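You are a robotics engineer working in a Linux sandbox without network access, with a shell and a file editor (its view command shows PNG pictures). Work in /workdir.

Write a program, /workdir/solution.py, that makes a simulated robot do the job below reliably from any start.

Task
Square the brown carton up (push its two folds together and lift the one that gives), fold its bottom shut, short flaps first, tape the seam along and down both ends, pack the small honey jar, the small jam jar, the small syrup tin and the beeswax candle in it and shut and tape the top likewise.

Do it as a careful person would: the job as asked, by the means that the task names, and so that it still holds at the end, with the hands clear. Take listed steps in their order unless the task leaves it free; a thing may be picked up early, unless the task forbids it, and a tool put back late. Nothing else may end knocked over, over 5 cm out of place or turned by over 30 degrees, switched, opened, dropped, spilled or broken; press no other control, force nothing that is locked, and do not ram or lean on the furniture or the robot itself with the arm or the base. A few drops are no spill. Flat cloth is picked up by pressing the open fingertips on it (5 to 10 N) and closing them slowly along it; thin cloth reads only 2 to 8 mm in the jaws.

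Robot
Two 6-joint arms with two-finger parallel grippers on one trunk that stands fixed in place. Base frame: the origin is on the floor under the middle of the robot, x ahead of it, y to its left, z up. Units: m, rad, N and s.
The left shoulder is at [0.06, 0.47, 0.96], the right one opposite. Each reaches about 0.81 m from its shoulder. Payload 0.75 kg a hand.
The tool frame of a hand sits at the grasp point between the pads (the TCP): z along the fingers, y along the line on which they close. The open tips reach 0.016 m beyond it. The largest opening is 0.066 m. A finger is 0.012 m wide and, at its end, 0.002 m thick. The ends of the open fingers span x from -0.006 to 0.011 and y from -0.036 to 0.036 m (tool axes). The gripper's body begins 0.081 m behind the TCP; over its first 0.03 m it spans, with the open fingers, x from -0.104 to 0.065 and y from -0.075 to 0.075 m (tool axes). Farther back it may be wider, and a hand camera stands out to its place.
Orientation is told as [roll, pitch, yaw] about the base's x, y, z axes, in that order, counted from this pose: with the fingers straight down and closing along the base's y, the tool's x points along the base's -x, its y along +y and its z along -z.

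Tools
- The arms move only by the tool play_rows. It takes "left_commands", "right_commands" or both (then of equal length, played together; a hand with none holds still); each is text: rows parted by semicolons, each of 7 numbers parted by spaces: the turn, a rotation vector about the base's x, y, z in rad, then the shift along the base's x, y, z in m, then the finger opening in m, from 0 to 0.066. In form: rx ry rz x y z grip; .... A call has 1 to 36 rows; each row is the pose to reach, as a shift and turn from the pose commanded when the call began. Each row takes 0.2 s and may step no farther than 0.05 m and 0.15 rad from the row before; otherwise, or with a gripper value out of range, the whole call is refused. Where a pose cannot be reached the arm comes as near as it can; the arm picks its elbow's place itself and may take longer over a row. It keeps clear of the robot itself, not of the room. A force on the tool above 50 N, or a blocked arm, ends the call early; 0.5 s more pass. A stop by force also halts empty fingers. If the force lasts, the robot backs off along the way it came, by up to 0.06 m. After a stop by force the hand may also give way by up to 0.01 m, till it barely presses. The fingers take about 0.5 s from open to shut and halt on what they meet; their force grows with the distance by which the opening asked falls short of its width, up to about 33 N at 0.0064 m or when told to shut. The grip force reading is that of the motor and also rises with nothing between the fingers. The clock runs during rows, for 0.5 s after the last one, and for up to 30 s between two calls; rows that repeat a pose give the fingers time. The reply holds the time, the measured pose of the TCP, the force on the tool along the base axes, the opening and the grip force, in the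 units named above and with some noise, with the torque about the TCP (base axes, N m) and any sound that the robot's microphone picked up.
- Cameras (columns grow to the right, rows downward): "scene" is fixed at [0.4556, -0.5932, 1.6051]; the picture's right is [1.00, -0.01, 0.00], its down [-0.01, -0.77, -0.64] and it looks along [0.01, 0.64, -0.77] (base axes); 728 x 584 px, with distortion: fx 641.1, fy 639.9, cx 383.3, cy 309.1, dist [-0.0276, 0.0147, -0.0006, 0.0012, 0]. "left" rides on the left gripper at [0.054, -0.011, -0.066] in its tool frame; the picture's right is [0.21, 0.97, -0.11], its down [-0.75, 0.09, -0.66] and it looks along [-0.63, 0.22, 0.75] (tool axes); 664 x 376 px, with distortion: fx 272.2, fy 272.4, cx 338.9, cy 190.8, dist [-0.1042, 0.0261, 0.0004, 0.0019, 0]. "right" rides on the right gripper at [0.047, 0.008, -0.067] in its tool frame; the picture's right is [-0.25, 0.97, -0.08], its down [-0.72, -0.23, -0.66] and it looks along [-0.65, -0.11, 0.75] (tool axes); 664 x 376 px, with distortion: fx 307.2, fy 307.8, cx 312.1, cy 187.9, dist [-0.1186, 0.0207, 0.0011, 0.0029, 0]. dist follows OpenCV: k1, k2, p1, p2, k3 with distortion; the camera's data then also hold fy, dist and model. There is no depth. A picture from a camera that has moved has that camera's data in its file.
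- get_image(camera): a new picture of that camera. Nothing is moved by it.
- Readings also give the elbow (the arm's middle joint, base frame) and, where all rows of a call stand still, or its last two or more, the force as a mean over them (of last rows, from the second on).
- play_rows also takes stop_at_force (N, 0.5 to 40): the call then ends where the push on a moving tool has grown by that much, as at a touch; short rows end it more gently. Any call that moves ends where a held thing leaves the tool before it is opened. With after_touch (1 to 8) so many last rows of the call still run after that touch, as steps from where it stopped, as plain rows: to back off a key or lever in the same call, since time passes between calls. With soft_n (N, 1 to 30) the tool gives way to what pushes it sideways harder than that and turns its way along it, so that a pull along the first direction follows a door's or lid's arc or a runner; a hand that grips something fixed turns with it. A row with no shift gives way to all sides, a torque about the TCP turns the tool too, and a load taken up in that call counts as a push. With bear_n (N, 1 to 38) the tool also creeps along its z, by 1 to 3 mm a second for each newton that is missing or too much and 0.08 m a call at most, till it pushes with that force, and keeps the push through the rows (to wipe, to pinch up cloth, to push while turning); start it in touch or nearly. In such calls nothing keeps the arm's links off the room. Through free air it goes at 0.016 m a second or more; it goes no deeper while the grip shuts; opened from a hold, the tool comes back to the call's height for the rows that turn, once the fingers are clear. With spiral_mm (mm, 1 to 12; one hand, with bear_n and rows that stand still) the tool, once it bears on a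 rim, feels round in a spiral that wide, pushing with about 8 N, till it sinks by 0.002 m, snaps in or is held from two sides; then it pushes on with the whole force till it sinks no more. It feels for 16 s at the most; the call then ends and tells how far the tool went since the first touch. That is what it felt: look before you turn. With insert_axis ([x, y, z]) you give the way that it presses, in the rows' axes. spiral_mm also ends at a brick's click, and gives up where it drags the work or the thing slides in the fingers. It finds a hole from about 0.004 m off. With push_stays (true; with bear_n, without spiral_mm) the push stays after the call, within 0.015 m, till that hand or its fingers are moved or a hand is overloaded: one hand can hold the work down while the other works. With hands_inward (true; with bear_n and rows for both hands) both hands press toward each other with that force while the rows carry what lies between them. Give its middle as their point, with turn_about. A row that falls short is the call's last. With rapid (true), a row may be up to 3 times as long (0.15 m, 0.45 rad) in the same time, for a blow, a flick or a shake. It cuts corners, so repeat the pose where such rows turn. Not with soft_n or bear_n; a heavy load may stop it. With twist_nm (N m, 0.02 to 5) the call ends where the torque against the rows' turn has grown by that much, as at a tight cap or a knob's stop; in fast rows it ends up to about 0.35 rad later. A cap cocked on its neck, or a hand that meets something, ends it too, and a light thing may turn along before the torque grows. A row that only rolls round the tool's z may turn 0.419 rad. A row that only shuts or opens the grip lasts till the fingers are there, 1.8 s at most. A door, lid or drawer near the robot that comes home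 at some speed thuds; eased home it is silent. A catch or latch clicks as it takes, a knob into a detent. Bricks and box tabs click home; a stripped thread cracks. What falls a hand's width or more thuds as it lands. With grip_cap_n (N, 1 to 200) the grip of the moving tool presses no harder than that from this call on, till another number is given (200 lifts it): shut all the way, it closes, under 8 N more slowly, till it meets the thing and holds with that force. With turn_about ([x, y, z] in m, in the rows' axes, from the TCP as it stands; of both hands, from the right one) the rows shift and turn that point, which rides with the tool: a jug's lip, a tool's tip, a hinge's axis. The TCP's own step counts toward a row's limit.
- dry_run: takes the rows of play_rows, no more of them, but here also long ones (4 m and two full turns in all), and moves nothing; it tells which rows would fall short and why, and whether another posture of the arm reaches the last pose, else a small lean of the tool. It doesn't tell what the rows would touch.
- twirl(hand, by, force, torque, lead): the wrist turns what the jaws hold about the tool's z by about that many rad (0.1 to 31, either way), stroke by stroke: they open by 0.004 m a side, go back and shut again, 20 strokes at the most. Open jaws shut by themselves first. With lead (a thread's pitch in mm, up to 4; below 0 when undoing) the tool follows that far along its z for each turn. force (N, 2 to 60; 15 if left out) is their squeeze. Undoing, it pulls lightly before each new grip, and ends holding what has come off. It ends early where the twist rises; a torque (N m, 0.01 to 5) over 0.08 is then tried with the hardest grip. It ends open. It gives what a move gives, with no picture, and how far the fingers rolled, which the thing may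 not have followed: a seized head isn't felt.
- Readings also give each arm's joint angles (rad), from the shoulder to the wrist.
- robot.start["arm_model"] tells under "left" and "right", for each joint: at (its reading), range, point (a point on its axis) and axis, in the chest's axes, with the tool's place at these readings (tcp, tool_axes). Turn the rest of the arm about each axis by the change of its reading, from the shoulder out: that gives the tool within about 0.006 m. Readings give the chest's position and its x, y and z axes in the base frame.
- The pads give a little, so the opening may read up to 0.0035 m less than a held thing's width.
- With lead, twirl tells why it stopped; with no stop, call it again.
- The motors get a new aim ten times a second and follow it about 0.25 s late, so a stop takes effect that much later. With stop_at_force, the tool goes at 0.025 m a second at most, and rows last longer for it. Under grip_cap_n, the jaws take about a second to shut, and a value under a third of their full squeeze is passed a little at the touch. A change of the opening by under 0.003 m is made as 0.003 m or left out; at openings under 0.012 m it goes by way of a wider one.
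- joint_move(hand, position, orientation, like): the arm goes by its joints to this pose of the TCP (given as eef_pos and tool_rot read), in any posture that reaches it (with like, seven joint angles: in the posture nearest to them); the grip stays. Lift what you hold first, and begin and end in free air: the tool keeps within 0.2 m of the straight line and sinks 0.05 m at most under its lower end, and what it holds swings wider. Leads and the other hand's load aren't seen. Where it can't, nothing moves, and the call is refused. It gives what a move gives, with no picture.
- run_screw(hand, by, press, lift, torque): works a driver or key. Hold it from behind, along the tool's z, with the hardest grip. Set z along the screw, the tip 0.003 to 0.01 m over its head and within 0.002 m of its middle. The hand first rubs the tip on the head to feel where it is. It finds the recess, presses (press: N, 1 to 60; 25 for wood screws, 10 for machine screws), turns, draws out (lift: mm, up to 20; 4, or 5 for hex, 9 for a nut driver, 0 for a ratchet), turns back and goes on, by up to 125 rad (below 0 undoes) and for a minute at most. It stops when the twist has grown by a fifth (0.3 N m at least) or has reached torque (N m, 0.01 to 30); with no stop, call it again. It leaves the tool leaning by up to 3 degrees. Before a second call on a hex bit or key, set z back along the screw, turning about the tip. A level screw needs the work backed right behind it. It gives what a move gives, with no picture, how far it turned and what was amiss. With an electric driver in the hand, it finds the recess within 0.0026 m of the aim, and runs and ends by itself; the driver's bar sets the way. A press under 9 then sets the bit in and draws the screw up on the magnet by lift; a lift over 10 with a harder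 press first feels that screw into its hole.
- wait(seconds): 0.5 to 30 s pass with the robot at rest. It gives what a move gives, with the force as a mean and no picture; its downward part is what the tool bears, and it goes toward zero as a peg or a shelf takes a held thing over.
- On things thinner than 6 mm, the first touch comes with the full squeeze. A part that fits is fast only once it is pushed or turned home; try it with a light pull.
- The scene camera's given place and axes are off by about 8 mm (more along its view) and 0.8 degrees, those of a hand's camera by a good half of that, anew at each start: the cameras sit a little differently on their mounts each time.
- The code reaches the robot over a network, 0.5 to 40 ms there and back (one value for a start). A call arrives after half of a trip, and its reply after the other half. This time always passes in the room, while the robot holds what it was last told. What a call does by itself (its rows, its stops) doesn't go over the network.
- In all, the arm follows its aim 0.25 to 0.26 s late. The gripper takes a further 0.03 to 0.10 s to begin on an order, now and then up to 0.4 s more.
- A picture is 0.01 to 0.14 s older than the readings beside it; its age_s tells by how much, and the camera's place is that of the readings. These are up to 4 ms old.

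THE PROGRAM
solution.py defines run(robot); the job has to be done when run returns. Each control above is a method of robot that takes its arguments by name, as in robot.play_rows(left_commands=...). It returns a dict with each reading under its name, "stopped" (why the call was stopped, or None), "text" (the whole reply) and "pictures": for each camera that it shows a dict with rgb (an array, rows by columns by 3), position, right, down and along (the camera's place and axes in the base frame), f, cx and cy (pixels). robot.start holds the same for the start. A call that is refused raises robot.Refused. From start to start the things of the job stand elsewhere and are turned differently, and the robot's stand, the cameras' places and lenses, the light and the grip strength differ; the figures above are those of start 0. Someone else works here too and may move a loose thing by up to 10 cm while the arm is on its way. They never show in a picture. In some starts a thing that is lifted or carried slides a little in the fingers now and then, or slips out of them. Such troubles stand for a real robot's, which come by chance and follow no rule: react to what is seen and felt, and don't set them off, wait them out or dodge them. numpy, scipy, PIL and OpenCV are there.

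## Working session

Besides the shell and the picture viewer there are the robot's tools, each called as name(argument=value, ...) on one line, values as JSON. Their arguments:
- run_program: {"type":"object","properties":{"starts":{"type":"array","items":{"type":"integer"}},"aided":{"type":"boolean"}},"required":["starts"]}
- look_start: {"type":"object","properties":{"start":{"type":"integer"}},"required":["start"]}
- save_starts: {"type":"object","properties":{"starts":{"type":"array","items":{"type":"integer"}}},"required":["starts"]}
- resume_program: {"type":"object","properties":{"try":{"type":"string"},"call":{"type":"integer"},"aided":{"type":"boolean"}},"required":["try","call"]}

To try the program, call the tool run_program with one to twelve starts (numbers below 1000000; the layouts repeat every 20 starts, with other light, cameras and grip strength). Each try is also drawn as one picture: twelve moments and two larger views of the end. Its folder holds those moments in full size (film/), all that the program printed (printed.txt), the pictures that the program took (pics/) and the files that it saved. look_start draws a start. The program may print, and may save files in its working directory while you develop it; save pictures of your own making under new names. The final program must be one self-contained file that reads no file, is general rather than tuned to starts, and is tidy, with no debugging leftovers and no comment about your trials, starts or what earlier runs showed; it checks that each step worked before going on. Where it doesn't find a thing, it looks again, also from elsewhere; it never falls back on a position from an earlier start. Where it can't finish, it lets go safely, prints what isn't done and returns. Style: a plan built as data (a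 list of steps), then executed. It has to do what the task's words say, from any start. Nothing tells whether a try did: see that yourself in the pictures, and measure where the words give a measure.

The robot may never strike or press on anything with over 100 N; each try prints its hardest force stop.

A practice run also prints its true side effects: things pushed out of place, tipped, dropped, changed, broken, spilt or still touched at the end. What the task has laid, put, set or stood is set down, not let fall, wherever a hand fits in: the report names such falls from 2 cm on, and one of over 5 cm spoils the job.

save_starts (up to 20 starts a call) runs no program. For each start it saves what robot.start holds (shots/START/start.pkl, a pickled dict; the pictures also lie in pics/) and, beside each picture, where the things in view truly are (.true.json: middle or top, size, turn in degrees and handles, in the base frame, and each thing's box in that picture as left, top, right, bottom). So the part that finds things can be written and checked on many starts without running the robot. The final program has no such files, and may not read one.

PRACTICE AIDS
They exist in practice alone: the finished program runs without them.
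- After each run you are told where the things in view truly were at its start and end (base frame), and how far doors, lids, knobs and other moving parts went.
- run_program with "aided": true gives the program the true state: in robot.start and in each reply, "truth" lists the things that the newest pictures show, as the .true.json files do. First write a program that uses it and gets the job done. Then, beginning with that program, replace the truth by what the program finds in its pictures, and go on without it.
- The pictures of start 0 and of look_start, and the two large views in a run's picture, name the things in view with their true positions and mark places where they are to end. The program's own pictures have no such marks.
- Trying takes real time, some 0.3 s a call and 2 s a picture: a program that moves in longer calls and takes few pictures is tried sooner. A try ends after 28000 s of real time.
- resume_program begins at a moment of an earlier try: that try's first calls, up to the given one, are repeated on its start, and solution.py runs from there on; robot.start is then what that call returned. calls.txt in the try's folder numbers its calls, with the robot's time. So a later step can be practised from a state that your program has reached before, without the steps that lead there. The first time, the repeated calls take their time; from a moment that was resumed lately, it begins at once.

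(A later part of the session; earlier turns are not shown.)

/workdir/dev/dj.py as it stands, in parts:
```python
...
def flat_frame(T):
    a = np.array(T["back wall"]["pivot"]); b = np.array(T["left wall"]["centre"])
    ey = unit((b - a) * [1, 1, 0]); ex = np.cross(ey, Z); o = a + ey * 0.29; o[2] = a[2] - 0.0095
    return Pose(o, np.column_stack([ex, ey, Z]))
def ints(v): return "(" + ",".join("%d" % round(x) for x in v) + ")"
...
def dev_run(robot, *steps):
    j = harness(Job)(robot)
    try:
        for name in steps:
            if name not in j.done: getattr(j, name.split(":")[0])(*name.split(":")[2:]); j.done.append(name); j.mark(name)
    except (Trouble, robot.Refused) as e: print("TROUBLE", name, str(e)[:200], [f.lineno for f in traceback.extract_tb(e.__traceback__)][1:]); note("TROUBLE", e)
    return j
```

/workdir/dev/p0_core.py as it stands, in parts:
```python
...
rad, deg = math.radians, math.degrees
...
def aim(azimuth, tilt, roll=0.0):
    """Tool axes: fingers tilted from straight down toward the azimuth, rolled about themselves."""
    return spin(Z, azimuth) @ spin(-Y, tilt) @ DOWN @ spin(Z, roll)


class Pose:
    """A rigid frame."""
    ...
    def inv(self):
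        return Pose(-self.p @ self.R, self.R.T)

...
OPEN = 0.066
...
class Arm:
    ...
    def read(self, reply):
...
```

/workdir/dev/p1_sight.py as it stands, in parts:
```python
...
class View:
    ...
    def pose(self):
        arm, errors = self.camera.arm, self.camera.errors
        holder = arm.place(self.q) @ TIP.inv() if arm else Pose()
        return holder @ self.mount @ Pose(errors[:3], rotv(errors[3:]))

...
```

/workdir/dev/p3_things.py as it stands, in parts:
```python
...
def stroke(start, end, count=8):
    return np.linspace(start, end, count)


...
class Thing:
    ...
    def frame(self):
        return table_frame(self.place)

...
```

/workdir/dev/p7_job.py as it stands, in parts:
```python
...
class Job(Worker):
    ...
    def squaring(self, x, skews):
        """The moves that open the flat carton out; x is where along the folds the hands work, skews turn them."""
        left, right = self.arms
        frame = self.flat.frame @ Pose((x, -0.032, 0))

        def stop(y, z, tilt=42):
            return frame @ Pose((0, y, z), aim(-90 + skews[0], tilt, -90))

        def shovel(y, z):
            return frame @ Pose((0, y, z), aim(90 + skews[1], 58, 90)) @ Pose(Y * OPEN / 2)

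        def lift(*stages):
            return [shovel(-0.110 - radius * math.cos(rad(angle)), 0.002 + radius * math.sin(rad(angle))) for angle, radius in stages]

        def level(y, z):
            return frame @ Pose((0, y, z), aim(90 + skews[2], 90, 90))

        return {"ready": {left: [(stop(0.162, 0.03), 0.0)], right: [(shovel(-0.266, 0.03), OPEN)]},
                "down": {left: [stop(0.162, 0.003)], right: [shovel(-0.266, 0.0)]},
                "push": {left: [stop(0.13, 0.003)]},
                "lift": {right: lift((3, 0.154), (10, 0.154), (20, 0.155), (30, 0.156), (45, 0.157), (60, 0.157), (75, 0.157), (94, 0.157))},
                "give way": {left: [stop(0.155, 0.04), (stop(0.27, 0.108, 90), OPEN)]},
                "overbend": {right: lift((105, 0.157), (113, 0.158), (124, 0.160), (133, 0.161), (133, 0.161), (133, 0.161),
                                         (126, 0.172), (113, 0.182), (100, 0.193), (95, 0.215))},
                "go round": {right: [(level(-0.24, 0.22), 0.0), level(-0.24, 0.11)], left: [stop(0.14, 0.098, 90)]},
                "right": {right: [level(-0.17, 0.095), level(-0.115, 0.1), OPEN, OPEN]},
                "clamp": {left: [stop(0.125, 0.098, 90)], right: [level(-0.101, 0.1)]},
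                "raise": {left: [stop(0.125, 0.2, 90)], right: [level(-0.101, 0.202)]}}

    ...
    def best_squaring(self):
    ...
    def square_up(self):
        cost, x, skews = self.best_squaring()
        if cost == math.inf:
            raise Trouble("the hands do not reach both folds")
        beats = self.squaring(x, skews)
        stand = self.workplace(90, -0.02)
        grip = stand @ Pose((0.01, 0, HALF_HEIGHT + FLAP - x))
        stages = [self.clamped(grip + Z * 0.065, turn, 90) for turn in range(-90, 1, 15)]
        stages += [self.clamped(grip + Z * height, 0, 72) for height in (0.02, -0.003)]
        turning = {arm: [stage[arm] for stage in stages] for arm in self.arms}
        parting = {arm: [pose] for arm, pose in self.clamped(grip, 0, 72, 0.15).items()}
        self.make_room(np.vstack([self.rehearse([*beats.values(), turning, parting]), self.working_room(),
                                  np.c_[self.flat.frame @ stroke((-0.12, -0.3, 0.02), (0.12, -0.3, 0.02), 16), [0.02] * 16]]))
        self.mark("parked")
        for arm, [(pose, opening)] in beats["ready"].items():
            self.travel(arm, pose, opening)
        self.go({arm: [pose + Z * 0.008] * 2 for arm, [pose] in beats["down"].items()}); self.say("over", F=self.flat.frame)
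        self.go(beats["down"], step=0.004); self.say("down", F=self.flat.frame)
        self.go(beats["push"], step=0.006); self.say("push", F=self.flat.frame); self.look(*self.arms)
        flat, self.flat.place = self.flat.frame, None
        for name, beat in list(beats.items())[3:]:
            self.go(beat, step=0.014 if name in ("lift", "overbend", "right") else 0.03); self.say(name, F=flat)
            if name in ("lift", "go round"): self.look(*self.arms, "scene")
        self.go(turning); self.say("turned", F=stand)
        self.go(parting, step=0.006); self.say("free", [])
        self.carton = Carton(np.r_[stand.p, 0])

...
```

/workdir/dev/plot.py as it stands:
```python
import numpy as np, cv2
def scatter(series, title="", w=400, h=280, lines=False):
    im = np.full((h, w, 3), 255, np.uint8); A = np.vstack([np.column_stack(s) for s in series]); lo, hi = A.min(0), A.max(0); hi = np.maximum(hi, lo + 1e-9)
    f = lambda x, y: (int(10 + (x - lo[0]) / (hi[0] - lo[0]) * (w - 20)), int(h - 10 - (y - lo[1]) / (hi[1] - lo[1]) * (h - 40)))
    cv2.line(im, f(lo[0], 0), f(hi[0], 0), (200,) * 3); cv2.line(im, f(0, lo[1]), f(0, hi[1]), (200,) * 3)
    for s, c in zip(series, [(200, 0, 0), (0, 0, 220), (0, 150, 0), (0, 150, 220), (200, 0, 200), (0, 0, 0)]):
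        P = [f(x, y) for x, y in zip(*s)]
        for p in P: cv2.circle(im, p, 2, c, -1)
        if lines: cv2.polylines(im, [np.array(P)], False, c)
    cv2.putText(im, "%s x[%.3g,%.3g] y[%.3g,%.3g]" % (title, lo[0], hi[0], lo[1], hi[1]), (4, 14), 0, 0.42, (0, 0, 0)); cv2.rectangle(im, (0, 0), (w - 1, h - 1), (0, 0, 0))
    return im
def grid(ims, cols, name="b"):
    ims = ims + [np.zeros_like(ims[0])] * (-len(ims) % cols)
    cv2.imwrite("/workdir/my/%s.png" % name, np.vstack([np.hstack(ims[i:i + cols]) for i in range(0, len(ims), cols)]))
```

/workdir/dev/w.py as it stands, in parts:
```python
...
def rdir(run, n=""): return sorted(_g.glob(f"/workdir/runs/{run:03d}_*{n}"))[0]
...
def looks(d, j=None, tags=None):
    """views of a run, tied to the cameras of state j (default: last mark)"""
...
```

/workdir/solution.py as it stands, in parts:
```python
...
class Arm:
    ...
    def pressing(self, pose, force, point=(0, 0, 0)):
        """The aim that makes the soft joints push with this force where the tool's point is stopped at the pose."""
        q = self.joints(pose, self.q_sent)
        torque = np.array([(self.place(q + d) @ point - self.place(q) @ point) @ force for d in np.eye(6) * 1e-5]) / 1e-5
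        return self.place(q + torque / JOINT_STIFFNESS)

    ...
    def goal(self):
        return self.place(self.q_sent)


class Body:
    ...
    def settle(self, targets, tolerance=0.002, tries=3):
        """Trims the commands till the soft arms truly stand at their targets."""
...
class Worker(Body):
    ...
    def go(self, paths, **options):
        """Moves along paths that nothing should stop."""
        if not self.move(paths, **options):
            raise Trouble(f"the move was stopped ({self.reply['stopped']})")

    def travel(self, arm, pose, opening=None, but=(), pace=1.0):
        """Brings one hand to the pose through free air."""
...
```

View /workdir/runs/054_start7/film.png

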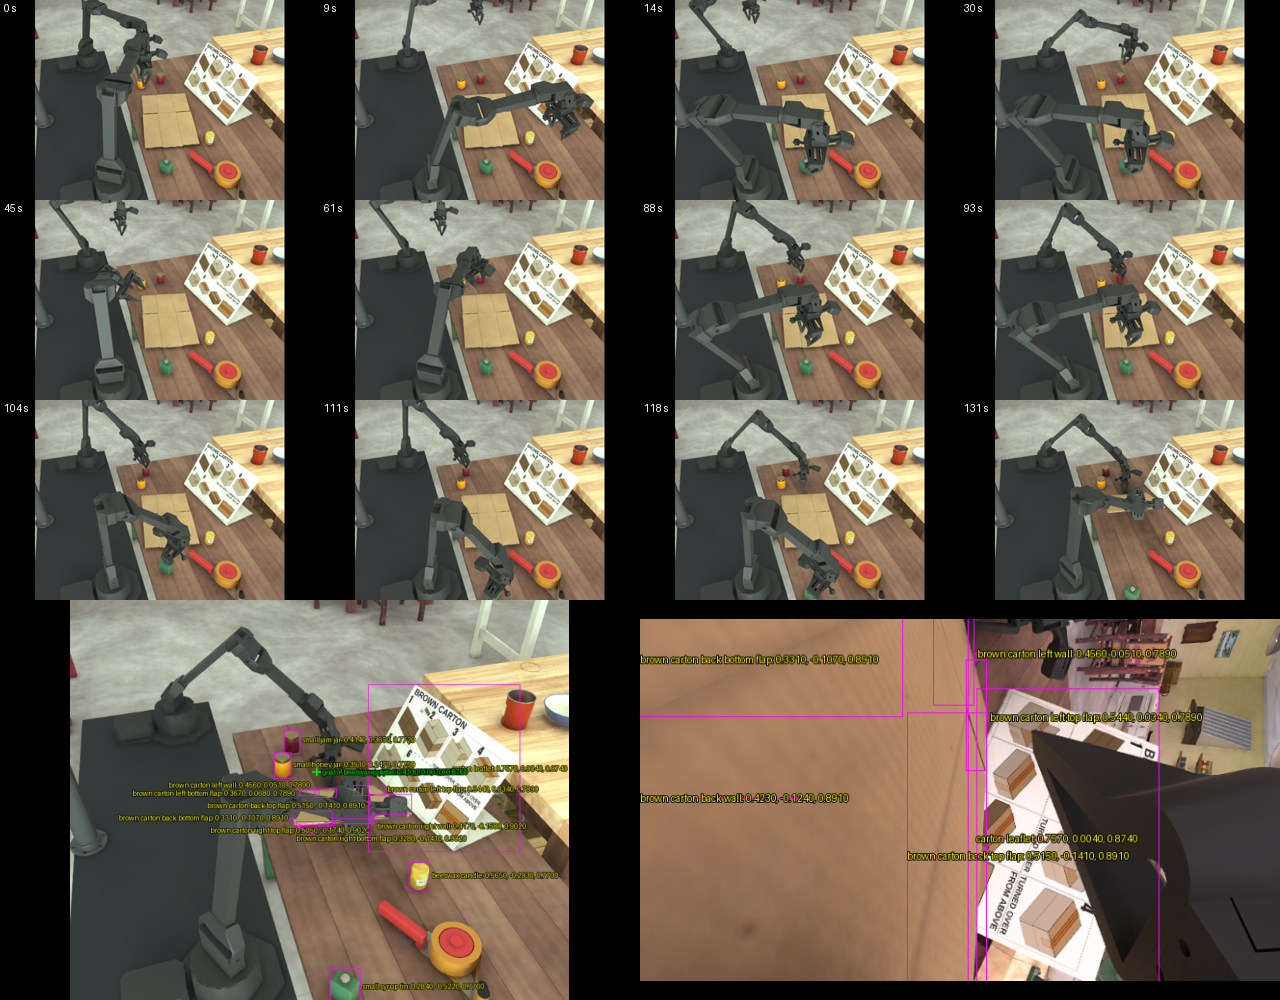

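```bash
cd /workdir && for r in 025 026 027 028 029 030 031; do echo == $r; grep -E "^(dn|push|a[0-9]+|over) " runs/${r}_*/printed.txt | cut -c1-170 | head -5; done; ls runs/054_start7/pics | tail -4; cat dev/mont.py | head -20; cd dev; python3 mont.py a 2 560 $(ls ../runs/054_start7/pics/*.png | tail -2) $(ls ../runs/054_start2/pics/*.png | tail -2)
```

```text
== 025
a45 R(-18,-78,231) e(-1,-5,1) F(-4,-9,-2) lw=70
a90 R(-11,-56,191) e(0,-6,1) F(-6,-12,-2) lw=58 rb=2
a120 R(-11,-58,165) e(1,-3,6) F(-8,-15,0) lw=53 rb=4
a150 R(-15,-68,160) e(3,4,25) F(4,9,20) lw=53 C(-67,78,140) y-81 t88
== 026
a15 L(-15,124,228) e(-1,2,-16) F(-1,1,-6) R(-28,-102,234) e(-1,-4,-11) F(0,-2,-5) lb=2 lw=69 rb=3
a45 L(-18,96,215) e(-3,3,-17) F(0,2,-3) R(-25,-75,232) e(-1,-5,0) F(-3,-7,0) lw=47 rb=2
a90 L(-18,71,201) e(-1,-1,10) F(-5,5,9) R(-21,-50,207) e(3,-2,16) F(-3,-6,6) lb=2 lw=37 rb=3
a120 L(-15,66,209) e(1,-11,49) F(-8,5,32) R(-21,-52,182) e(3,1,22) F(-4,-8,11) kb=-8 lb=3 rb=3 rw=34 C(-99,-20,135) y-28 t90
== 027
over R(0,23,150) e(0,-3,7) F(-4,-8,6) lw=135
== 028
over R(0,23,150) e(0,-3,7) F(-4,-8,6) lw=135 C(0,2,1) y-102 t0
== 029
== 030
== 031
dn L(0,129,2) e(0,-1,0) F(-10,3,4) R(0,-281,32) e(0,-1,0) F(-4,-1,5) lw=2 C(0,0,1) y-102 t0
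push L(4,136,1) e(4,6,-1) F(-9,9,8) R(3,-255,30) e(3,-7,-3) F(-4,-15,6) lw=2 C(4,16,1) y-102 t0
a45 R(7,-208,143) e(7,-4,2) F(-1,-10,-1) lw=42 C(5,19,1) y-102 t0
a94 R(7,-80,199) e(7,1,13) F(-4,-7,11) lw=92 C(5,17,2) y-102 t1
over R(1,19,150) e(1,2,3) F(-5,-8,4) lw=135 C(-1,-2,1) y-101 t0
101_left.json
101_left.png
102_right.json
102_right.png
import sys, cv2, numpy as np
out, cols, w = sys.argv[1], int(sys.argv[2]), int(sys.argv[3])
ims = []
for f in sys.argv[4:]:
    f, _, crop = f.partition(":")
    im = cv2.imread(f)
    if crop:
        a, b, c, d = map(int, crop.split(",")); im = im[b:d, a:c]
    im = cv2.resize(im, (w, int(im.shape[0] * w / im.shape[1])), interpolation=cv2.INTER_AREA if w < im.shape[1] else cv2.INTER_CUBIC)
    cv2.putText(im, f.split("/")[-1][:-4], (4, 14), 0, 0.5, (0, 255, 255), 1)
    ims.append(im)
rows = []
for i in range(0, len(ims), cols):
    r = ims[i:i + cols]; h = max(x.shape[0] for x in r)
    r = [np.pad(x, ((0, h - x.shape[0]), (0, 0), (0, 0))) for x in r] + [np.zeros((h, w, 3), np.uint8)] * (cols - len(r))
    rows.append(np.hstack(r))
cv2.imwrite("/workdir/my/" + out + ".png", np.vstack(rows))
```

View /workdir/my/a.png

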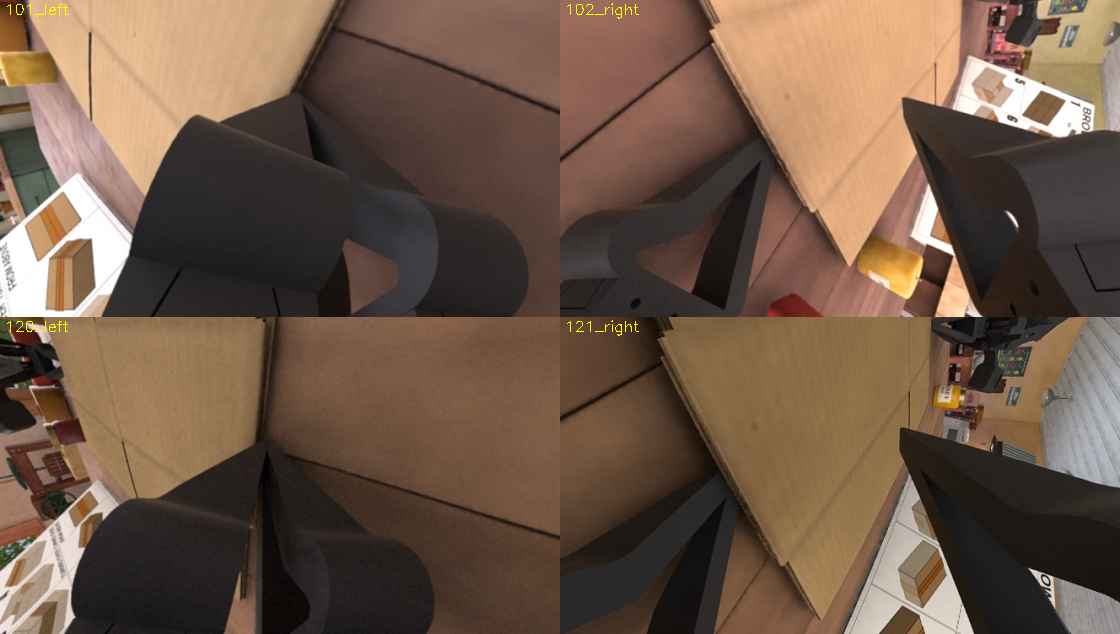

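```bash
cd /workdir/dev; cat > t1.py <<'E'
exec(open("w.py").read())
for s in (7,1,2):
    j,V=looks(rdir(54,s)); v=[v for v in V if v.tag=="parked"][0]; F=j.M@flat_frame(v.T); t=v.then
    print(s, j.best_squaring(), ints(j.flat.frame.inv()@F.p*1000), "L",(F.inv()@t.left.pose.p*1000).round(1), (F.R.T@t.left.pose.R[:,2]).round(2), t.left.width, "R",(F.inv()@(t.right.pose@(-Y*OPEN/2))*1000).round(1))
    print(v.T["left wall"]); print(v.T["back wall"])
E
python3 t1.py
```

```text
7 (0.0, 0, (0, 0, 0)) (2,-16,0) L [  0.4 121.4   2. ] [ 0.01 -0.67 -0.75] 0.0 R [   1.9 -282.4    0.9]
{'name': 'brown carton left wall', 'centre': [0.441, 0.027, 0.75], 'moves': 'turns', 'axis': [-0.98, 0.22, 0.0], 'pivot': [0.423, -0.056, 0.751], 'now': 2.0, 'shut_open': [90.0, 0.0]}
{'name': 'brown carton back wall', 'centre': [0.397, -0.173, 0.753], 'moves': 'turns', 'axis': [-0.98, 0.22, 0.0], 'pivot': [0.371, -0.291, 0.751], 'now': 178.0, 'shut_open': [90.0, 0.0]}
1 (0.0, 0, (0, 0, 0)) (0,-18,1) L [  2.8 120.8   0.7] [ 0.   -0.67 -0.75] 0.0 R [  -1.4 -280.5    1.7]
{'name': 'brown carton left wall', 'centre': [0.488, 0.032, 0.74], 'moves': 'turns', 'axis': [-1.0, 0.01, 0.0], 'pivot': [0.487, -0.053, 0.741], 'now': 2.0, 'shut_open': [90.0, 0.0]}
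{'name': 'brown carton back wall', 'centre': [0.486, -0.173, 0.744], 'moves': 'turns', 'axis': [-1.0, 0.01, 0.0], 'pivot': [0.484, -0.293, 0.742], 'now': 178.0, 'shut_open': [90.0, 0.0]}
2 (0.0, 0, (0, 0, 0)) (0,-22,2) L [  2.9 122.9  -0.4] [-0.13 -0.65 -0.75] 0.0 R [   1.2 -277.6    0.1]
{'name': 'brown carton left wall', 'centre': [0.412, 0.042, 0.74], 'moves': 'turns', 'axis': [-0.97, 0.23, 0.0], 'pivot': [0.393, -0.041, 0.741], 'now': 2.0, 'shut_open': [90.0, 0.0]}
{'name': 'brown carton back wall', 'centre': [0.365, -0.158, 0.744], 'moves': 'turns', 'axis': [-0.97, 0.23, 0.0], 'pivot': [0.337, -0.275, 0.742], 'now': 178.0, 'shut_open': [90.0, 0.0]}
```

```bash
cd /workdir/dev && python3 - <<'E'
s=open("p7_job.py").read()
a=s.index("        frame = self.flat.frame @ Pose((x, -0.032, 0))"); b=s.index('                "give way"')
s=s[:a]+'''        frame = self.flat.frame @ Pose(X * x)

        def stop(y, z, tilt=42):
            return frame @ Pose((0, y, z), aim(-90 + skews[0], tilt, -90))

        def shovel(y, z, tilt=30):
            return frame @ Pose((0, y, z), aim(90 + skews[1], tilt, 90)) @ Pose(Y * OPEN / 2)

        def lift(*stages):
            return [shovel(-0.110 - radius * math.cos(rad(angle)), 0.002 + radius * math.sin(rad(angle)), np.interp(angle, (15, 50), (30, 58)))
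                    for angle, radius in stages]

        def level(y, z):
            return frame @ Pose((0, y, z), aim(90 + skews[2], 90, 90))

        return {"ready": {left: [(stop(0.13, 0.03), 0.0)], right: [(shovel(-0.3, 0.03), OPEN)]},
                "down": {left: [stop(0.13, 0.0)], right: [shovel(-0.3, 0.005)]},
                "push": {right: [shovel(-0.257, 0.005)]},
                "lift": {right: lift((10, 0.149), (20, 0.152), (30, 0.155), (45, 0.157))},
                "erect": {right: lift((60, 0.157), (75, 0.157), (94, 0.157))},
'''+s[b:]
s=s.replace('if name in ("lift", "overbend", "right")','if name in ("lift", "erect", "overbend", "right")')
s=s.replace('self.flat.frame @ stroke((-0.12, -0.3, 0.02), (0.12, -0.3, 0.02), 16)','self.flat.frame @ stroke((-0.12, 0.12, 0.02), (0.12, 0.12, 0.02), 16)')
open("p7_job.py","w").write(s)
E
./mkd survey square_up fold_short_flaps inspect; python3 mj.py "square_up" 0 3 5 6 8 11 12
```

```text
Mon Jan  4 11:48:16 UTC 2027
0 ok 85s/6s hon(40,28)(53,29) jam(42,-26)(46,-39) can(57,-24)(58,-33)
3 ok 71s/4s hon(55,-18)(58,-42) can(48,-19)(49,-45)
5 ok 70s/4s jam(39,18)(37,26) syr(57,20)(46,38)
6 ok 87s/9s jam(53,-22)(49,-40) syr(41,32)(31,33) tap(59,-35)(67,-37)
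8 ok 56s/3s hon(37,-32)(32,-45)
11 ok 69s/4s hon(37,-36)(32,-40) can(44,16)(56,23)
12 ok 53s/2s syr(47,-34)(41,-40)
```

run_program(starts=[1,2], aided=true)

```text
start 1: the program ran to its end; ended at 190 s after 124 calls; force stops 0; side effects: none; picture: runs/055_start1/film.png
truly, at the start (base frame, m): brown carton middle [0.487, 0.015, 0.733], turned -91.0 degrees; small honey jar middle [0.301, -0.303, 0.765], turned -161.0 degrees; brown carton inside top [0.443, 0.015, 0.819], turned -91.0 degrees; small jam jar middle [0.469, 0.223, 0.762], turned 89.0 degrees; small syrup tin middle [0.363, 0.241, 0.766], turned 18.0 degrees; beeswax candle middle [0.487, -0.315, 0.76], turned 67.0 degrees; brown carton left bottom flap middle [0.398, 0.051, 0.74], turned to 0.0 degrees (shut 90.0, open 0.0); brown carton front bottom flap middle [0.394, 0.016, 0.733], turned to 0.0 degrees (shut 90.0, open 0.0); brown carton left wall middle [0.488, 0.05, 0.74], turned to 2.0 degrees (shut 90.0, open 0.0); brown carton back bottom flap middle [0.391, -0.154, 0.742], turned to 0.0 degrees (shut 90.0, open 0.0); brown carton back wall middle [0.485, -0.155, 0.742], turned to 178.0 degrees (shut 90.0, open 0.0); brown carton left top flap middle [0.578, 0.049, 0.74], turned to 0.0 degrees (shut 90.0, open 0.0); brown carton front top flap middle [0.581, 0.014, 0.733], turned to 0.0 degrees (shut 90.0, open 0.0)
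truly, at the end (base frame, m): brown carton middle [0.539, 0.053, 0.744], turned -93.0 degrees; small honey jar middle [0.301, -0.303, 0.765], turned -161.0 degrees; small jam jar middle [0.395, 0.358, 0.762], turned 89.0 degrees; small syrup tin middle [0.363, 0.241, 0.766], turned 18.0 degrees; beeswax candle middle [0.539, -0.363, 0.76], turned 67.0 degrees; brown carton front top flap middle [0.445, 0.059, 0.744], turned to -0.5 degrees (shut 90.0, open 0.0); brown carton left top flap middle [0.451, 0.094, 0.737], turned to 0.8 degrees (shut 90.0, open 0.0); brown carton right top flap middle [0.437, -0.146, 0.741], turned to -0.9 degrees (shut 90.0, open 0.0); brown carton back top flap middle [0.435, -0.111, 0.733], turned to 1.1 degrees (shut 90.0, open 0.0); brown carton left wall middle [0.541, 0.088, 0.736], turned to 2.4 degrees (shut 90.0, open 0.0); brown carton right wall middle [0.527, -0.152, 0.74], turned to 2.4 degrees (shut 90.0, open 0.0); brown carton back wall middle [0.529, -0.116, 0.733], turned to 177.6 degrees (shut 90.0, open 0.0)
truly, parts that move: brown carton left bottom flap turns from 90 (shut) to 0 (open) degrees: 0 at the start, -0.6 to 0.9 on the way, 0.9 at the end; brown carton front bottom flap turns from 90 (shut) to 0 (open) degrees: 0 at the start, -1 to 1.4 on the way, -1 at the end; brown carton left wall turns from 90 (shut) to 0 (open) degrees: 2 at the start, 2 to 11.1 on the way, 2.4 at the end; brown carton back bottom flap turns from 90 (shut) to 0 (open) degrees: 0 at the start, 0 to 0.5 on the way, 0.5 at the end; brown carton back wall turns from 90 (shut) to 0 (open) degrees: 178 at the start, 168.9 to 178 on the way, 177.6 at the end; brown carton left top flap turns from 90 (shut) to 0 (open) degrees: 0 at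 the start, -1 to 0.8 on the way, 0.8 at the end; brown carton front top flap turns from 90 (shut) to 0 (open) degrees: 0 at the start, -0.5 to 1.7 on the way, -0.5 at the end; brown carton right bottom flap turns from 90 (shut) to 0 (open) degrees: -0 at the start, -0.5 to -0 on the way, -0.5 at the end

start 2: the program ran to its end; ended at 94 s after 64 calls; force stops 0; side effects: none; picture: runs/055_start2/film.png
truly, at the start (base frame, m): small honey jar middle [0.534, 0.169, 0.765], turned -66.0 degrees; brown carton inside top [0.365, 0.038, 0.819], turned -103.0 degrees; small jam jar middle [0.449, -0.395, 0.762], turned 15.0 degrees; small syrup tin middle [0.36, 0.229, 0.766], turned 24.0 degrees; beeswax candle middle [0.287, -0.338, 0.759], turned -17.0 degrees; brown carton back wall middle [0.37, -0.137, 0.742], turned to 178.0 degrees (shut 90.0, open 0.0); brown carton back bottom flap middle [0.279, -0.116, 0.742], turned to 0.0 degrees (shut 90.0, open 0.0); brown carton right wall middle [0.362, -0.172, 0.735], turned to 2.0 degrees (shut 90.0, open 0.0); brown carton right bottom flap middle [0.274, -0.151, 0.735], turned to -0.0 degrees (shut 90.0, open 0.0); brown carton left bottom flap middle [0.329, 0.083, 0.739], turned to 0.0 degrees (shut 90.0, open 0.0); brown carton back top flap middle [0.461, -0.159, 0.742], turned to 0.0 degrees (shut 90.0, open 0.0); brown carton right top flap middle [0.449, -0.192, 0.735], turned to -0.0 degrees (shut 90.0, open 0.0); brown carton left wall middle [0.417, 0.062, 0.739], turned to 2.0 degrees (shut 90.0, open 0.0); brown carton front bottom flap middle [0.317, 0.05, 0.732], turned to 0.0 degrees (shut 90.0, open 0.0); brown carton left top flap middle [0.504, 0.042, 0.739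], turned to 0.0 degrees (shut 90.0, open 0.0); brown carton front top flap middle [0.5, 0.007, 0.732], turned to 0.0 degrees (shut 90.0, open 0.0)
truly, at the end (base frame, m): brown carton middle [0.409, 0.028, 0.732], turned -103.0 degrees; small honey jar middle [0.593, 0.244, 0.765], turned -65.0 degrees; brown carton inside top [0.365, 0.038, 0.819], turned -103.0 degrees; small jam jar middle [0.449, -0.395, 0.762], turned 15.0 degrees; small syrup tin middle [0.36, 0.229, 0.766], turned 24.0 degrees; beeswax candle middle [0.287, -0.338, 0.759], turned -17.0 degrees; brown carton left top flap middle [0.504, 0.042, 0.739], turned to 0.0 degrees (shut 90.0, open 0.0); brown carton left wall middle [0.417, 0.062, 0.739], turned to 2.0 degrees (shut 90.0, open 0.0); brown carton front top flap middle [0.5, 0.007, 0.732], turned to 0.0 degrees (shut 90.0, open 0.0); brown carton left bottom flap middle [0.329, 0.083, 0.739], turned to 0.0 degrees (shut 90.0, open 0.0); brown carton front bottom flap middle [0.317, 0.05, 0.732], turned to 0.0 degrees (shut 90.0, open 0.0); red tape gun middle [0.369, -0.524, 0.76], turned -56.0 degrees; brown carton back top flap middle [0.461, -0.159, 0.742], turned to 0.0 degrees (shut 90.0, open 0.0); brown carton back wall middle [0.37, -0.137, 0.742], turned to 178.0 degrees (shut 90.0, open 0.0); brown carton right top flap middle [0.449, -0.192, 0.735], turned to -0.0 degrees (shut 90.0, open 0.0); brown carton right wall middle [0.362, -0.172, 0.735], turned to 2.0 degrees (shut 90.0, open 0.0)
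truly, parts that move: brown carton back wall turns from 90 (shut) to 0 (open) degrees: 178 at the start, 178 to 178 on the way, 178 at the end; brown carton back bottom flap turns from 90 (shut) to 0 (open) degrees: 0 at the start, 0 to 0 on the way, 0 at the end; brown carton right wall turns from 90 (shut) to 0 (open) degrees: 2 at the start, 2 to 2 on the way, 2 at the end; brown carton right bottom flap turns from 90 (shut) to 0 (open) degrees: -0 at the start, -0 to -0 on the way, -0 at the end; brown carton left bottom flap turns from 90 (shut) to 0 (open) degrees: 0 at the start, 0 to 0 on the way, 0 at the end; brown carton back top flap turns from 90 (shut) to 0 (open) degrees: 0 at the start, 0 to 0 on the way, 0 at the end; brown carton right top flap turns from 90 (shut) to 0 (open) degrees: -0 at the start, -0 to -0 on the way, -0 at the end; brown carton left wall turns from 90 (shut) to 0 (open) degrees: 2 at the start, 2 to 2 on the way, 2 at the end
TROUBLE square_up the fingers missed the honey jar [1303, 1227, 1437, 1167]
```

```bash
cd /workdir && cat > dev/nt <<'E'
#!/bin/bash
# nt RUN FROM [starts]: notes after the mark FROM
r=$(printf %03d $1); f=$2; shift; shift
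for d in $(if [ $# -gt 0 ]; then for s in "$@"; do ls -d /workdir/runs/${r}_*t$s; done; else ls -d /workdir/runs/${r}_*; fi); do echo "== $(basename $d)"; if [ "$f" = "-" ]; then cut -c1-170 $d/notes.txt; else sed -n "/MARK $f/,\$p" $d/notes.txt | cut -c1-170; fi; done
E
chmod +x dev/nt; dev/nt 55 parked
```

```text
== 055_start1
MARK parked call 83 t=118.1
over L(0,130,8) e(0,0,0) F(-7,5,6) R(-5,-274,27) e(-5,-2,-2) F(-5,-2,4) lw=2
down L(0,130,2) e(0,0,2) F(-13,8,9) R(-1,-272,21) e(-1,0,-1) F(-7,-3,4) lw=2
push L(4,133,2) e(4,3,2) F(-8,10,8) R(7,-246,18) e(7,-18,-3) F(-9,-18,11) lw=2
lift L(6,134,2) e(6,4,2) F(-8,8,8) R(-1,-204,134) e(-1,-3,-5) F(10,3,-5) lw=2
erect L(9,140,1) e(9,10,1) F(-9,15,15) R(33,-123,191) e(33,-41,4) F(-7,-34,12) lw=2
give way L(0,271,106) e(0,1,-2) F(-8,-1,5) R(2,-82,185) e(2,0,-2) F(-7,-3,2) ft=2 lw=11
overbend L(-1,271,107) e(-1,1,-1) F(-8,0,5) R(-2,-75,238) e(-2,-1,-6) F(10,7,-4) lw=10
go round L(0,140,96) e(0,0,-2) F(-8,2,5) R(0,-242,109) e(0,-2,-1) F(-9,-1,5) lw=2
right L(1,140,95) e(1,0,-3) F(-8,3,5) R(0,-115,97) e(0,0,-3) F(-8,-4,5) lw=5
clamp L(2,128,96) e(2,3,-2) F(-9,6,6) R(1,-103,98) e(1,-2,-2) F(-8,-9,5) lw=5
raise L(1,127,192) e(1,2,-8) F(10,0,-6) R(0,-103,196) e(0,-2,-6) F(10,2,-7) lw=5
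turned L(23,120,158) e(13,7,24) F(-6,19,26) R(23,-120,158) e(13,-7,24) F(-9,-20,27) kt=4 lw=8 rt=-3
free lw=8
MARK square_up call 106 t=157.2
guess (6,0,0) yaw4 sh0/-80 fl(0,0,0,0)/(0,0,1,0) dz-2
TEXT 112 heard: thud
s60 L(2,76,77) e(2,0,0) F(-8,7,-1) R(0,-77,76) e(0,-1,0) F(-6,-7,0) lw=2
s90 L(1,66,50) e(1,0,0) F(-7,6,1) R(1,-66,51) e(1,1,1) F(-4,-6,0) lw=2
s120 L(-1,73,20) e(-1,0,-1) F(2,0,4) R(-1,-72,21) e(-1,1,-1) F(2,1,4) lw=2
turn L(1,73,23) e(1,0,1) F(3,9,1) R(0,-74,20) e(0,-1,-1) F(-14,2,-1) lw=2
s150 L(0,94,-1) e(0,2,-2) F(-2,-12,-3) R(-2,-92,-2) e(-2,0,-2) F(1,0,3) lw=2
rel lw=2
MARK fold_short_flaps call 119 t=185.2
guess (-127,-46,0) yaw41 sh0/86 fl(0,85,1,85)/(-1,1,0,0) dz-131
MARK inspect call 124 t=190.1
== 055_start2
```

```bash
cd /workdir/dev && cat ../runs/055_start2/notes.txt | tail -3; cat > mkx <<'E'
#!/bin/bash
# mkx file.py : dev solution = parts + harness + experiment file
cd /workdir/dev; cat p[0-9]_*.py dj.py "$@" > ../solution.py; python3 -m py_compile ../solution.py; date
E
chmod +x mkx; cat > x1.py <<'E'
def run(robot):
    j = dev_run(robot); L, R = j.arms; F = j.flat.frame
    stop = lambda y, z: F @ Pose((0, y, z), aim(-90, 42, -90))
    sh = lambda y, z, t=30: F @ Pose((0, y, z), aim(90, t, 90)) @ Pose(Y * OPEN / 2)
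    def tell(tag):
        C = j.M @ flat_frame(j.robot.T); print(tag, "L", (F.inv() @ L.pose.p * 1000).round(1), "R", (F.inv() @ (R.pose @ (-Y * OPEN / 2)) * 1000).round(1), "F", ints(R.force @ F.R), "fold", (F.inv() @ (j.M @ np.array(j.robot.T["back wall"]["pivot"])) * 1000).round(0), j.robot.T["back wall"]["now"])
    j.travel(L, stop(0.127, 0.03), 0.0); j.travel(R, sh(-0.3, 0.03), OPEN)
    j.go({L: [stop(0.127, 0.008), L.pressing(stop(0.127, 0.002), -Z * 10)]}, step=0.006)
    for z, P in ((0.003, 15), (0.009, 6), (0.003, 25), (0.009, 12), (0.009, 20)):
        j.go({R: [sh(-0.295, z)] * 2}); j.settle({R: sh(-0.295, z)}, 0.001, 2); d = R.goal.p - R.pose.p
        p = lambda h: R.pressing(sh(-0.282, z + h), F.R[:, 1] * P) + Z * d[2]
        j.go({R: [p(0)] * 2}, step=0.007); tell("z%.0f P%d" % (z * 1000, P))
        j.go({R: [p(0.025)] * 3}, step=0.007); tell("  up")
        if j.robot.T["back wall"]["now"] < 175: break
        j.go({R: [p(0), sh(-0.285, z)]}, step=0.007)
E
./mkx x1.py
```

```text
MARK survey call 58 t=66.2
again 2 True ho0.78/95(0,0)
TROUBLE the fingers missed the honey jar
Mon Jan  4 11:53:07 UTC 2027
```

resume_program(try="055_start1", call=83, aided=true)

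```text
start 1: the program ran to its end; ended at 167 s after 30 calls; force stops 0; side effects: none; picture: runs/056_start1/film.png
truly, at the start (base frame, m): brown carton middle [0.487, 0.015, 0.733], turned -91.0 degrees; small honey jar middle [0.301, -0.303, 0.765], turned -161.0 degrees; brown carton inside top [0.443, 0.015, 0.819], turned -91.0 degrees; small jam jar middle [0.469, 0.223, 0.762], turned 89.0 degrees; small syrup tin middle [0.363, 0.241, 0.766], turned 18.0 degrees; beeswax candle middle [0.487, -0.315, 0.76], turned 67.0 degrees; brown carton left bottom flap middle [0.398, 0.051, 0.74], turned to 0.0 degrees (shut 90.0, open 0.0); brown carton front bottom flap middle [0.394, 0.016, 0.733], turned to 0.0 degrees (shut 90.0, open 0.0); brown carton left wall middle [0.488, 0.05, 0.74], turned to 2.0 degrees (shut 90.0, open 0.0); brown carton back bottom flap middle [0.391, -0.154, 0.742], turned to 0.0 degrees (shut 90.0, open 0.0); brown carton back wall middle [0.485, -0.155, 0.742], turned to 178.0 degrees (shut 90.0, open 0.0); brown carton left top flap middle [0.578, 0.049, 0.74], turned to 0.0 degrees (shut 90.0, open 0.0); brown carton front top flap middle [0.581, 0.014, 0.733], turned to 0.0 degrees (shut 90.0, open 0.0)
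truly, at the end (base frame, m): brown carton middle [0.49, 0.029, 0.733], turned -91.0 degrees; small honey jar middle [0.301, -0.303, 0.765], turned -161.0 degrees; small jam jar middle [0.395, 0.358, 0.762], turned 89.0 degrees; small syrup tin middle [0.363, 0.241, 0.766], turned 18.0 degrees; beeswax candle middle [0.539, -0.363, 0.76], turned 67.0 degrees; brown carton right wall middle [0.487, -0.176, 0.736], turned to 2.0 degrees (shut 90.0, open 0.0); brown carton left wall middle [0.491, 0.064, 0.74], turned to 2.0 degrees (shut 90.0, open 0.0); brown carton back wall middle [0.487, -0.141, 0.742], turned to 178.0 degrees (shut 90.0, open 0.0); brown carton right bottom flap middle [0.397, -0.175, 0.736], turned to -0.0 degrees (shut 90.0, open 0.0); brown carton right top flap middle [0.577, -0.177, 0.736], turned to -0.0 degrees (shut 90.0, open 0.0); brown carton left top flap middle [0.581, 0.063, 0.739], turned to 0.0 degrees (shut 90.0, open 0.0); brown carton left bottom flap middle [0.401, 0.065, 0.739], turned to 0.0 degrees (shut 90.0, open 0.0); brown carton back bottom flap middle [0.394, -0.139, 0.742], turned to 0.0 degrees (shut 90.0, open 0.0); brown carton back top flap middle [0.581, -0.142, 0.742], turned to 0.0 degrees (shut 90.0, open 0.0); brown carton front top flap middle [0.584, 0.027, 0.733], turned to -0.0 degrees (shut 90.0, open 0.0); brown carton front bottom flap middle [0.396, 0.03, 0.733], turned to -0.0 degrees (shut 90.0, open 0.0)
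truly, parts that move: brown carton left bottom flap turns from 90 (shut) to 0 (open) degrees: 0 at the start, 0 to 0 on the way, 0 at the end; brown carton front bottom flap turns from 90 (shut) to 0 (open) degrees: 0 at the start, 0 to 0 on the way, -0 at the end; brown carton left wall turns from 90 (shut) to 0 (open) degrees: 2 at the start, 2 to 2 on the way, 2 at the end; brown carton back bottom flap turns from 90 (shut) to 0 (open) degrees: 0 at the start, 0 to 0 on the way, 0 at the end; brown carton back wall turns from 90 (shut) to 0 (open) degrees: 178 at the start, 178 to 178 on the way, 178 at the end; brown carton left top flap turns from 90 (shut) to 0 (open) degrees: 0 at the start, 0 to 0 on the way, 0 at the end; brown carton front top flap turns from 90 (shut) to 0 (open) degrees: 0 at the start, 0 to 0 on the way, -0 at the end; brown carton back top flap turns from 90 (shut) to 0 (open) degrees: 0 at the start, 0 to 0 on the way, 0 at the end
resumed 055_start1 parked 0.0002
z3 P15 L [ -1.1 129.9   1.5] R [   0.9 -278.9    4.7] F (-10,-17,3) fold [  -0. -281.    9.] 178.0
  up L [ -1.  130.1   1.5] R [   0.1 -277.7   27.7] F (9,-10,-6) fold [  -0. -279.   32.] 178.0
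z9 P6 L [ -1.  130.1   1.6] R [  -0.5 -280.3   12.8] F (-8,-11,1) fold [  -0. -281.   10.] 178.0
  up L [ -1.  130.1   1.6] R [  -0.3 -278.8   37.9] F (7,-4,-5) fold [  -0. -279.   35.] 178.0
z3 P25 L [  2.2 135.8   1.5] R [   1.  -274.4    9.9] F (-6,-25,0) fold [   2. -275.   12.] 178.0
  up L [  2.5 136.1   1.5] R [   0.3 -272.9   29.9] F (9,-20,-7) fold [   1. -273.   32.] 178.0
z9 P12 L [  2.5 135.8   1.7] R [  -4.5 -262.2   17.2] F (-9,-4,2) fold [   2. -275.    9.] 178.0
  up L [  2.5 135.8   1.7] R [  -5.5 -261.4   40.6] F (2,1,-6) fold [   2. -275.    9.] 178.0
z9 P20 L [  2.5 135.8   1.7] R [  -7.2 -250.2   21.5] F (-5,-2,-3) fold [   2. -275.    9.] 178.0
  up L [  2.5 135.8   1.7] R [  -8.6 -249.    45.3] F (1,0,-6) fold [   2. -275.    9.] 178.0
```

```bash
cd /workdir && for d in runs/00[2-9]_* runs/01[0-9]_* runs/02[0-4]_*; do n=$(grep -c "lw=2\b" $d/printed.txt); if [ "$n" -gt 0 ]; then echo "== $d"; grep -A2 "lw=2\b" $d/printed.txt | tail -4 | cut -c1-150; fi; done | head -70
```

```text
== runs/004_start7
a90 l e[0 1 0] F[ 2 -3  3] r e[  3   2 -14] F[ 6  4 -7]  kw=178 lw=2 rw=2 C[0.436, 0.025, 0.743] y-100 t0
a75 l e[0 1 0] F[ 2 -2  2] r e[  3   2 -11] F[ 5  3 -6]  kw=178 lw=2 rw=2 C[0.436, 0.025, 0.743] y-100 t0
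a60 l e[0 1 0] F[ 3 -4  4] r e[ 3  2 -8] F[ 6  2 -6]  kw=178 lw=2 rw=2 C[0.436, 0.025, 0.743] y-100 t0
a45 l e[0 1 0] F[ 3 -3  3] r e[ 2  2 -7] F[ 6  3 -7]  kw=178 lw=2 rw=2 C[0.436, 0.025, 0.743] y-100 t0
== runs/007_start7
TEXT stops so far: 1, the hardest at 54 N
a60 L(1,131,1) e(1,5,0) F(-5,5,5) R(1,-195,125) e(1,3,-9) F(6,5,-5) lw=2 C[0.44, 0.017, 0.743] y-103 t0
TEXT stops so far: 1, the hardest at 54 N
a45 L(1,131,1) e(1,5,0) F(-5,5,4) R(1,-227,102) e(1,2,-7) F(7,4,-5) lw=2 C[0.44, 0.017, 0.743] y-103 t0
== runs/009_start7
a90 R(-2,-111,148) e(-2,-1,-10) F(6,6,-5) lw=2 C(1,18,1) y-102 t0
a75 R(-2,-152,146) e(-2,-1,-6) F(7,6,-5) lw=2 C(1,18,1) y-102 t0
a60 R(-3,-190,133) e(-3,-1,-4) F(7,5,-4) lw=2 C(1,18,1) y-102 t0
a45 R(-4,-222,110) e(-4,-1,-2) F(6,3,-4) lw=2 C(1,18,1) y-102 t0
== runs/010_start7
a90 R(-2,-111,149) e(-2,-1,-9) F(6,6,-5) lw=2 C(0,19,1) y-102 t0
a75 R(-3,-152,146) e(-3,-1,-7) F(5,5,-5) lw=2 C(0,19,1) y-102 t0
a60 R(-4,-190,133) e(-4,-1,-4) F(6,4,-4) lw=2 C(0,19,1) y-102 t0
a45 R(-4,-223,109) e(-4,-1,-3) F(6,4,-4) lw=2 C(0,19,1) y-102 t0
== runs/011_start7
a5 R(-4,-276,7) e(-4,-9,-7) F(6,-3,-6) lw=2 C(2,13,2) y-103 t0
a10 R(-4,-275,20) e(-4,-10,-7) F(7,-4,-6) lw=2 C(2,13,5) y-103 t2
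a20 R(-2,-269,47) e(-2,-10,-7) F(7,-6,-4) lw=16 C(2,14,1) y-103 t0
a40 R(0,-244,95) e(0,-13,-6) F(0,-12,0) lw=34 C(3,16,1) y-103 t0
== runs/014_start7
roll roller (-68,94,306) e (-68,324,288) F (-2,-7,0) w21.8 slip c(2,-4,-5) h(1,-4,2) lw=2 C(0,0,1) y-102 t0
roll roller (-64,122,304) e (-64,322,286) F (-4,-9,-2) w21.8 slip c(2,-4,-5) h(3,-3,1) lw=2 C(0,0,1) y-102 t0
roll roller (-35,188,282) e (-35,308,264) F (-1,-25,-5) w21.8 slip c(1,-5,-2) h(0,-2,-1) lw=2 C(0,0,1) y-102 t0
lift roller (-34,209,308) e (-34,309,238) F (-5,-24,-12) w24.0 slip c(1,-14,-6) h(0,3,0) lw=2 C(0,0,1) y-102 t0
== runs/015_start7
roll roller (-8,-236,24) e (-8,-6,6) F (-1,-8,-2) w21.8 slip c(2,5,-17) h(3,6,-11) lw=2 C(0,0,2) y-102 t1
roll roller (-8,-206,23) e (-8,-6,5) F (-1,-9,-2) w21.8 slip c(2,5,-17) h(3,6,-10) lw=2 C(0,0,4) y-102 t1
roll roller (-5,-128,24) e (-5,-8,6) F (-2,-11,1) w21.8 slip c(0,4,-16) h(1,4,-10) lw=2 C(0,0,1) y-102 t0
lift roller (-6,-108,63) e (-6,-8,-7) F (-1,-8,-6) w21.8 slip c(0,4,-16) h(1,4,-9) lw=2 C(0,0,1) y-102 t0
== runs/016_start7
roll roller (-17,-96,16) e (3,-16,18) F (0,-11,11) w22.7 slip c(-4,10,-14) h(-1,1,-11) lw=2 C(0,0,1) y-102 t0
roll roller (-17,-13,14) e (3,-13,16) F (-1,-18,9) w22.7 slip c(-6,7,-14) h(-3,-2,-11) lw=2 C(0,0,1) y-102 t0
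Traceback (most recent call last):
== runs/019_start7
MARK down t=57.8
70 L(-120,123,121) e(-2,1,-7) F(6,-1,-9) R(71,-108,131) e(-5,-3,3) F(-6,-3,4) lw=2 C(3,12,1) y-103 t0
free lw=2 C(3,12,1) y-103 t0
MARK free t=59.6
== runs/020_start7
MARK down t=58.5
70 L(-120,127,120) e(-2,1,-8) F(6,-1,-9) R(71,-105,131) e(-5,-3,3) F(-7,-4,4) lw=2
free lw=2
MARK free t=60.3
== runs/021_start7
push L(4,140,6) e(-2,9,6) F(-10,10,11) R(-1,-273,2) e(-3,-15,2) F(-5,-17,5) lw=2
a12 L(5,142,5) e(-1,11,6) F(-8,13,12) R(-7,-270,17) e(-7,-21,-14) F(1,-16,-6) lw=2
a30 L(4,137,5) e(-2,6,6) F(-8,5,9) R(-1,-237,80) e(-1,-4,6) F(1,-2,3) lw=19
a45 L(4,137,5) e(-2,6,6) F(-8,8,8) R(-4,-194,89) e(-4,-4,4) F(-4,-4,5) lw=17
== runs/022_start7
push L(5,141,5) e(-1,10,8) F(-10,12,14) R(8,-253,14) e(5,-17,4) F(-4,-23,11) lw=2
lift L(5,141,5) e(-1,10,8) F(-11,11,13) R(3,-253,30) e(-1,-22,-15) F(2,-19,-4) lw=2
TEXT stopped in row 8 (right hand): the force on the tool passed its limit at 50 N (the readings are from after the stop); the commanded pose is now t
a45 L(8,149,6) e(2,18,8) F(-1,2,2) R(14,-229,99) e(0,0,0) F(1,-2,4) lw=27
== runs/023_start7
dn L(-1,130,1) e(-6,2,6) F(-13,6,11) R(0,-280,32) e(-3,-3,8) F(-5,0,4) lw=2
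push L(8,144,1) e(2,16,6) F(-10,16,16) R(9,-246,30) e(5,-19,4) F(-5,-29,15) lw=2
a20 R(3,-240,68) e(3,-16,-9) F(5,-18,-5) lw=14
a45 R(16,-208,129) e(16,-22,7) F(-2,-36,18) lw=37
== runs/024_start7
dn L(0,130,1) e(-6,2,7) F(-13,7,12) R(0,-280,32) e(-3,-3,7) F(-4,-1,5) lw=2
push L(6,140,1) e(0,12,7) F(-10,13,13) R(6,-251,31) e(2,-14,4) F(-6,-22,12) lw=2
a45 R(2,-211,137) e(2,-11,-3) F(-1,-13,1) lw=40
a94 R(5,-84,199) e(5,-4,18) F(-3,-7,9) lw=90grep: runs/002_start6/printed.txt: No such file or directory
bash: [: : integer expected
```

```bash
cd /workdir/dev && python3 - <<'E'
s=open("x1.py").read()
s=s.replace("((0.003, 15), (0.009, 6), (0.003, 25), (0.009, 12), (0.009, 20))","((0.003, 4), (0.003, 10), (0.003, 20))")
s=s.replace('''        j.go({R: [p(0.025)] * 3}, step=0.007); tell("  up")
''','''        for h in (0.02, 0.04, 0.06, 0.09):
            j.go({R: [p(h)] * 2}, step=0.007); tell("  up")
''').replace("sh(-0.282, z + h)","sh(-0.282 + h * h / 0.82, z + h)")
open("x1.py","w").write(s)
E
./mkx x1.py
```

```text
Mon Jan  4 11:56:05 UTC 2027
```

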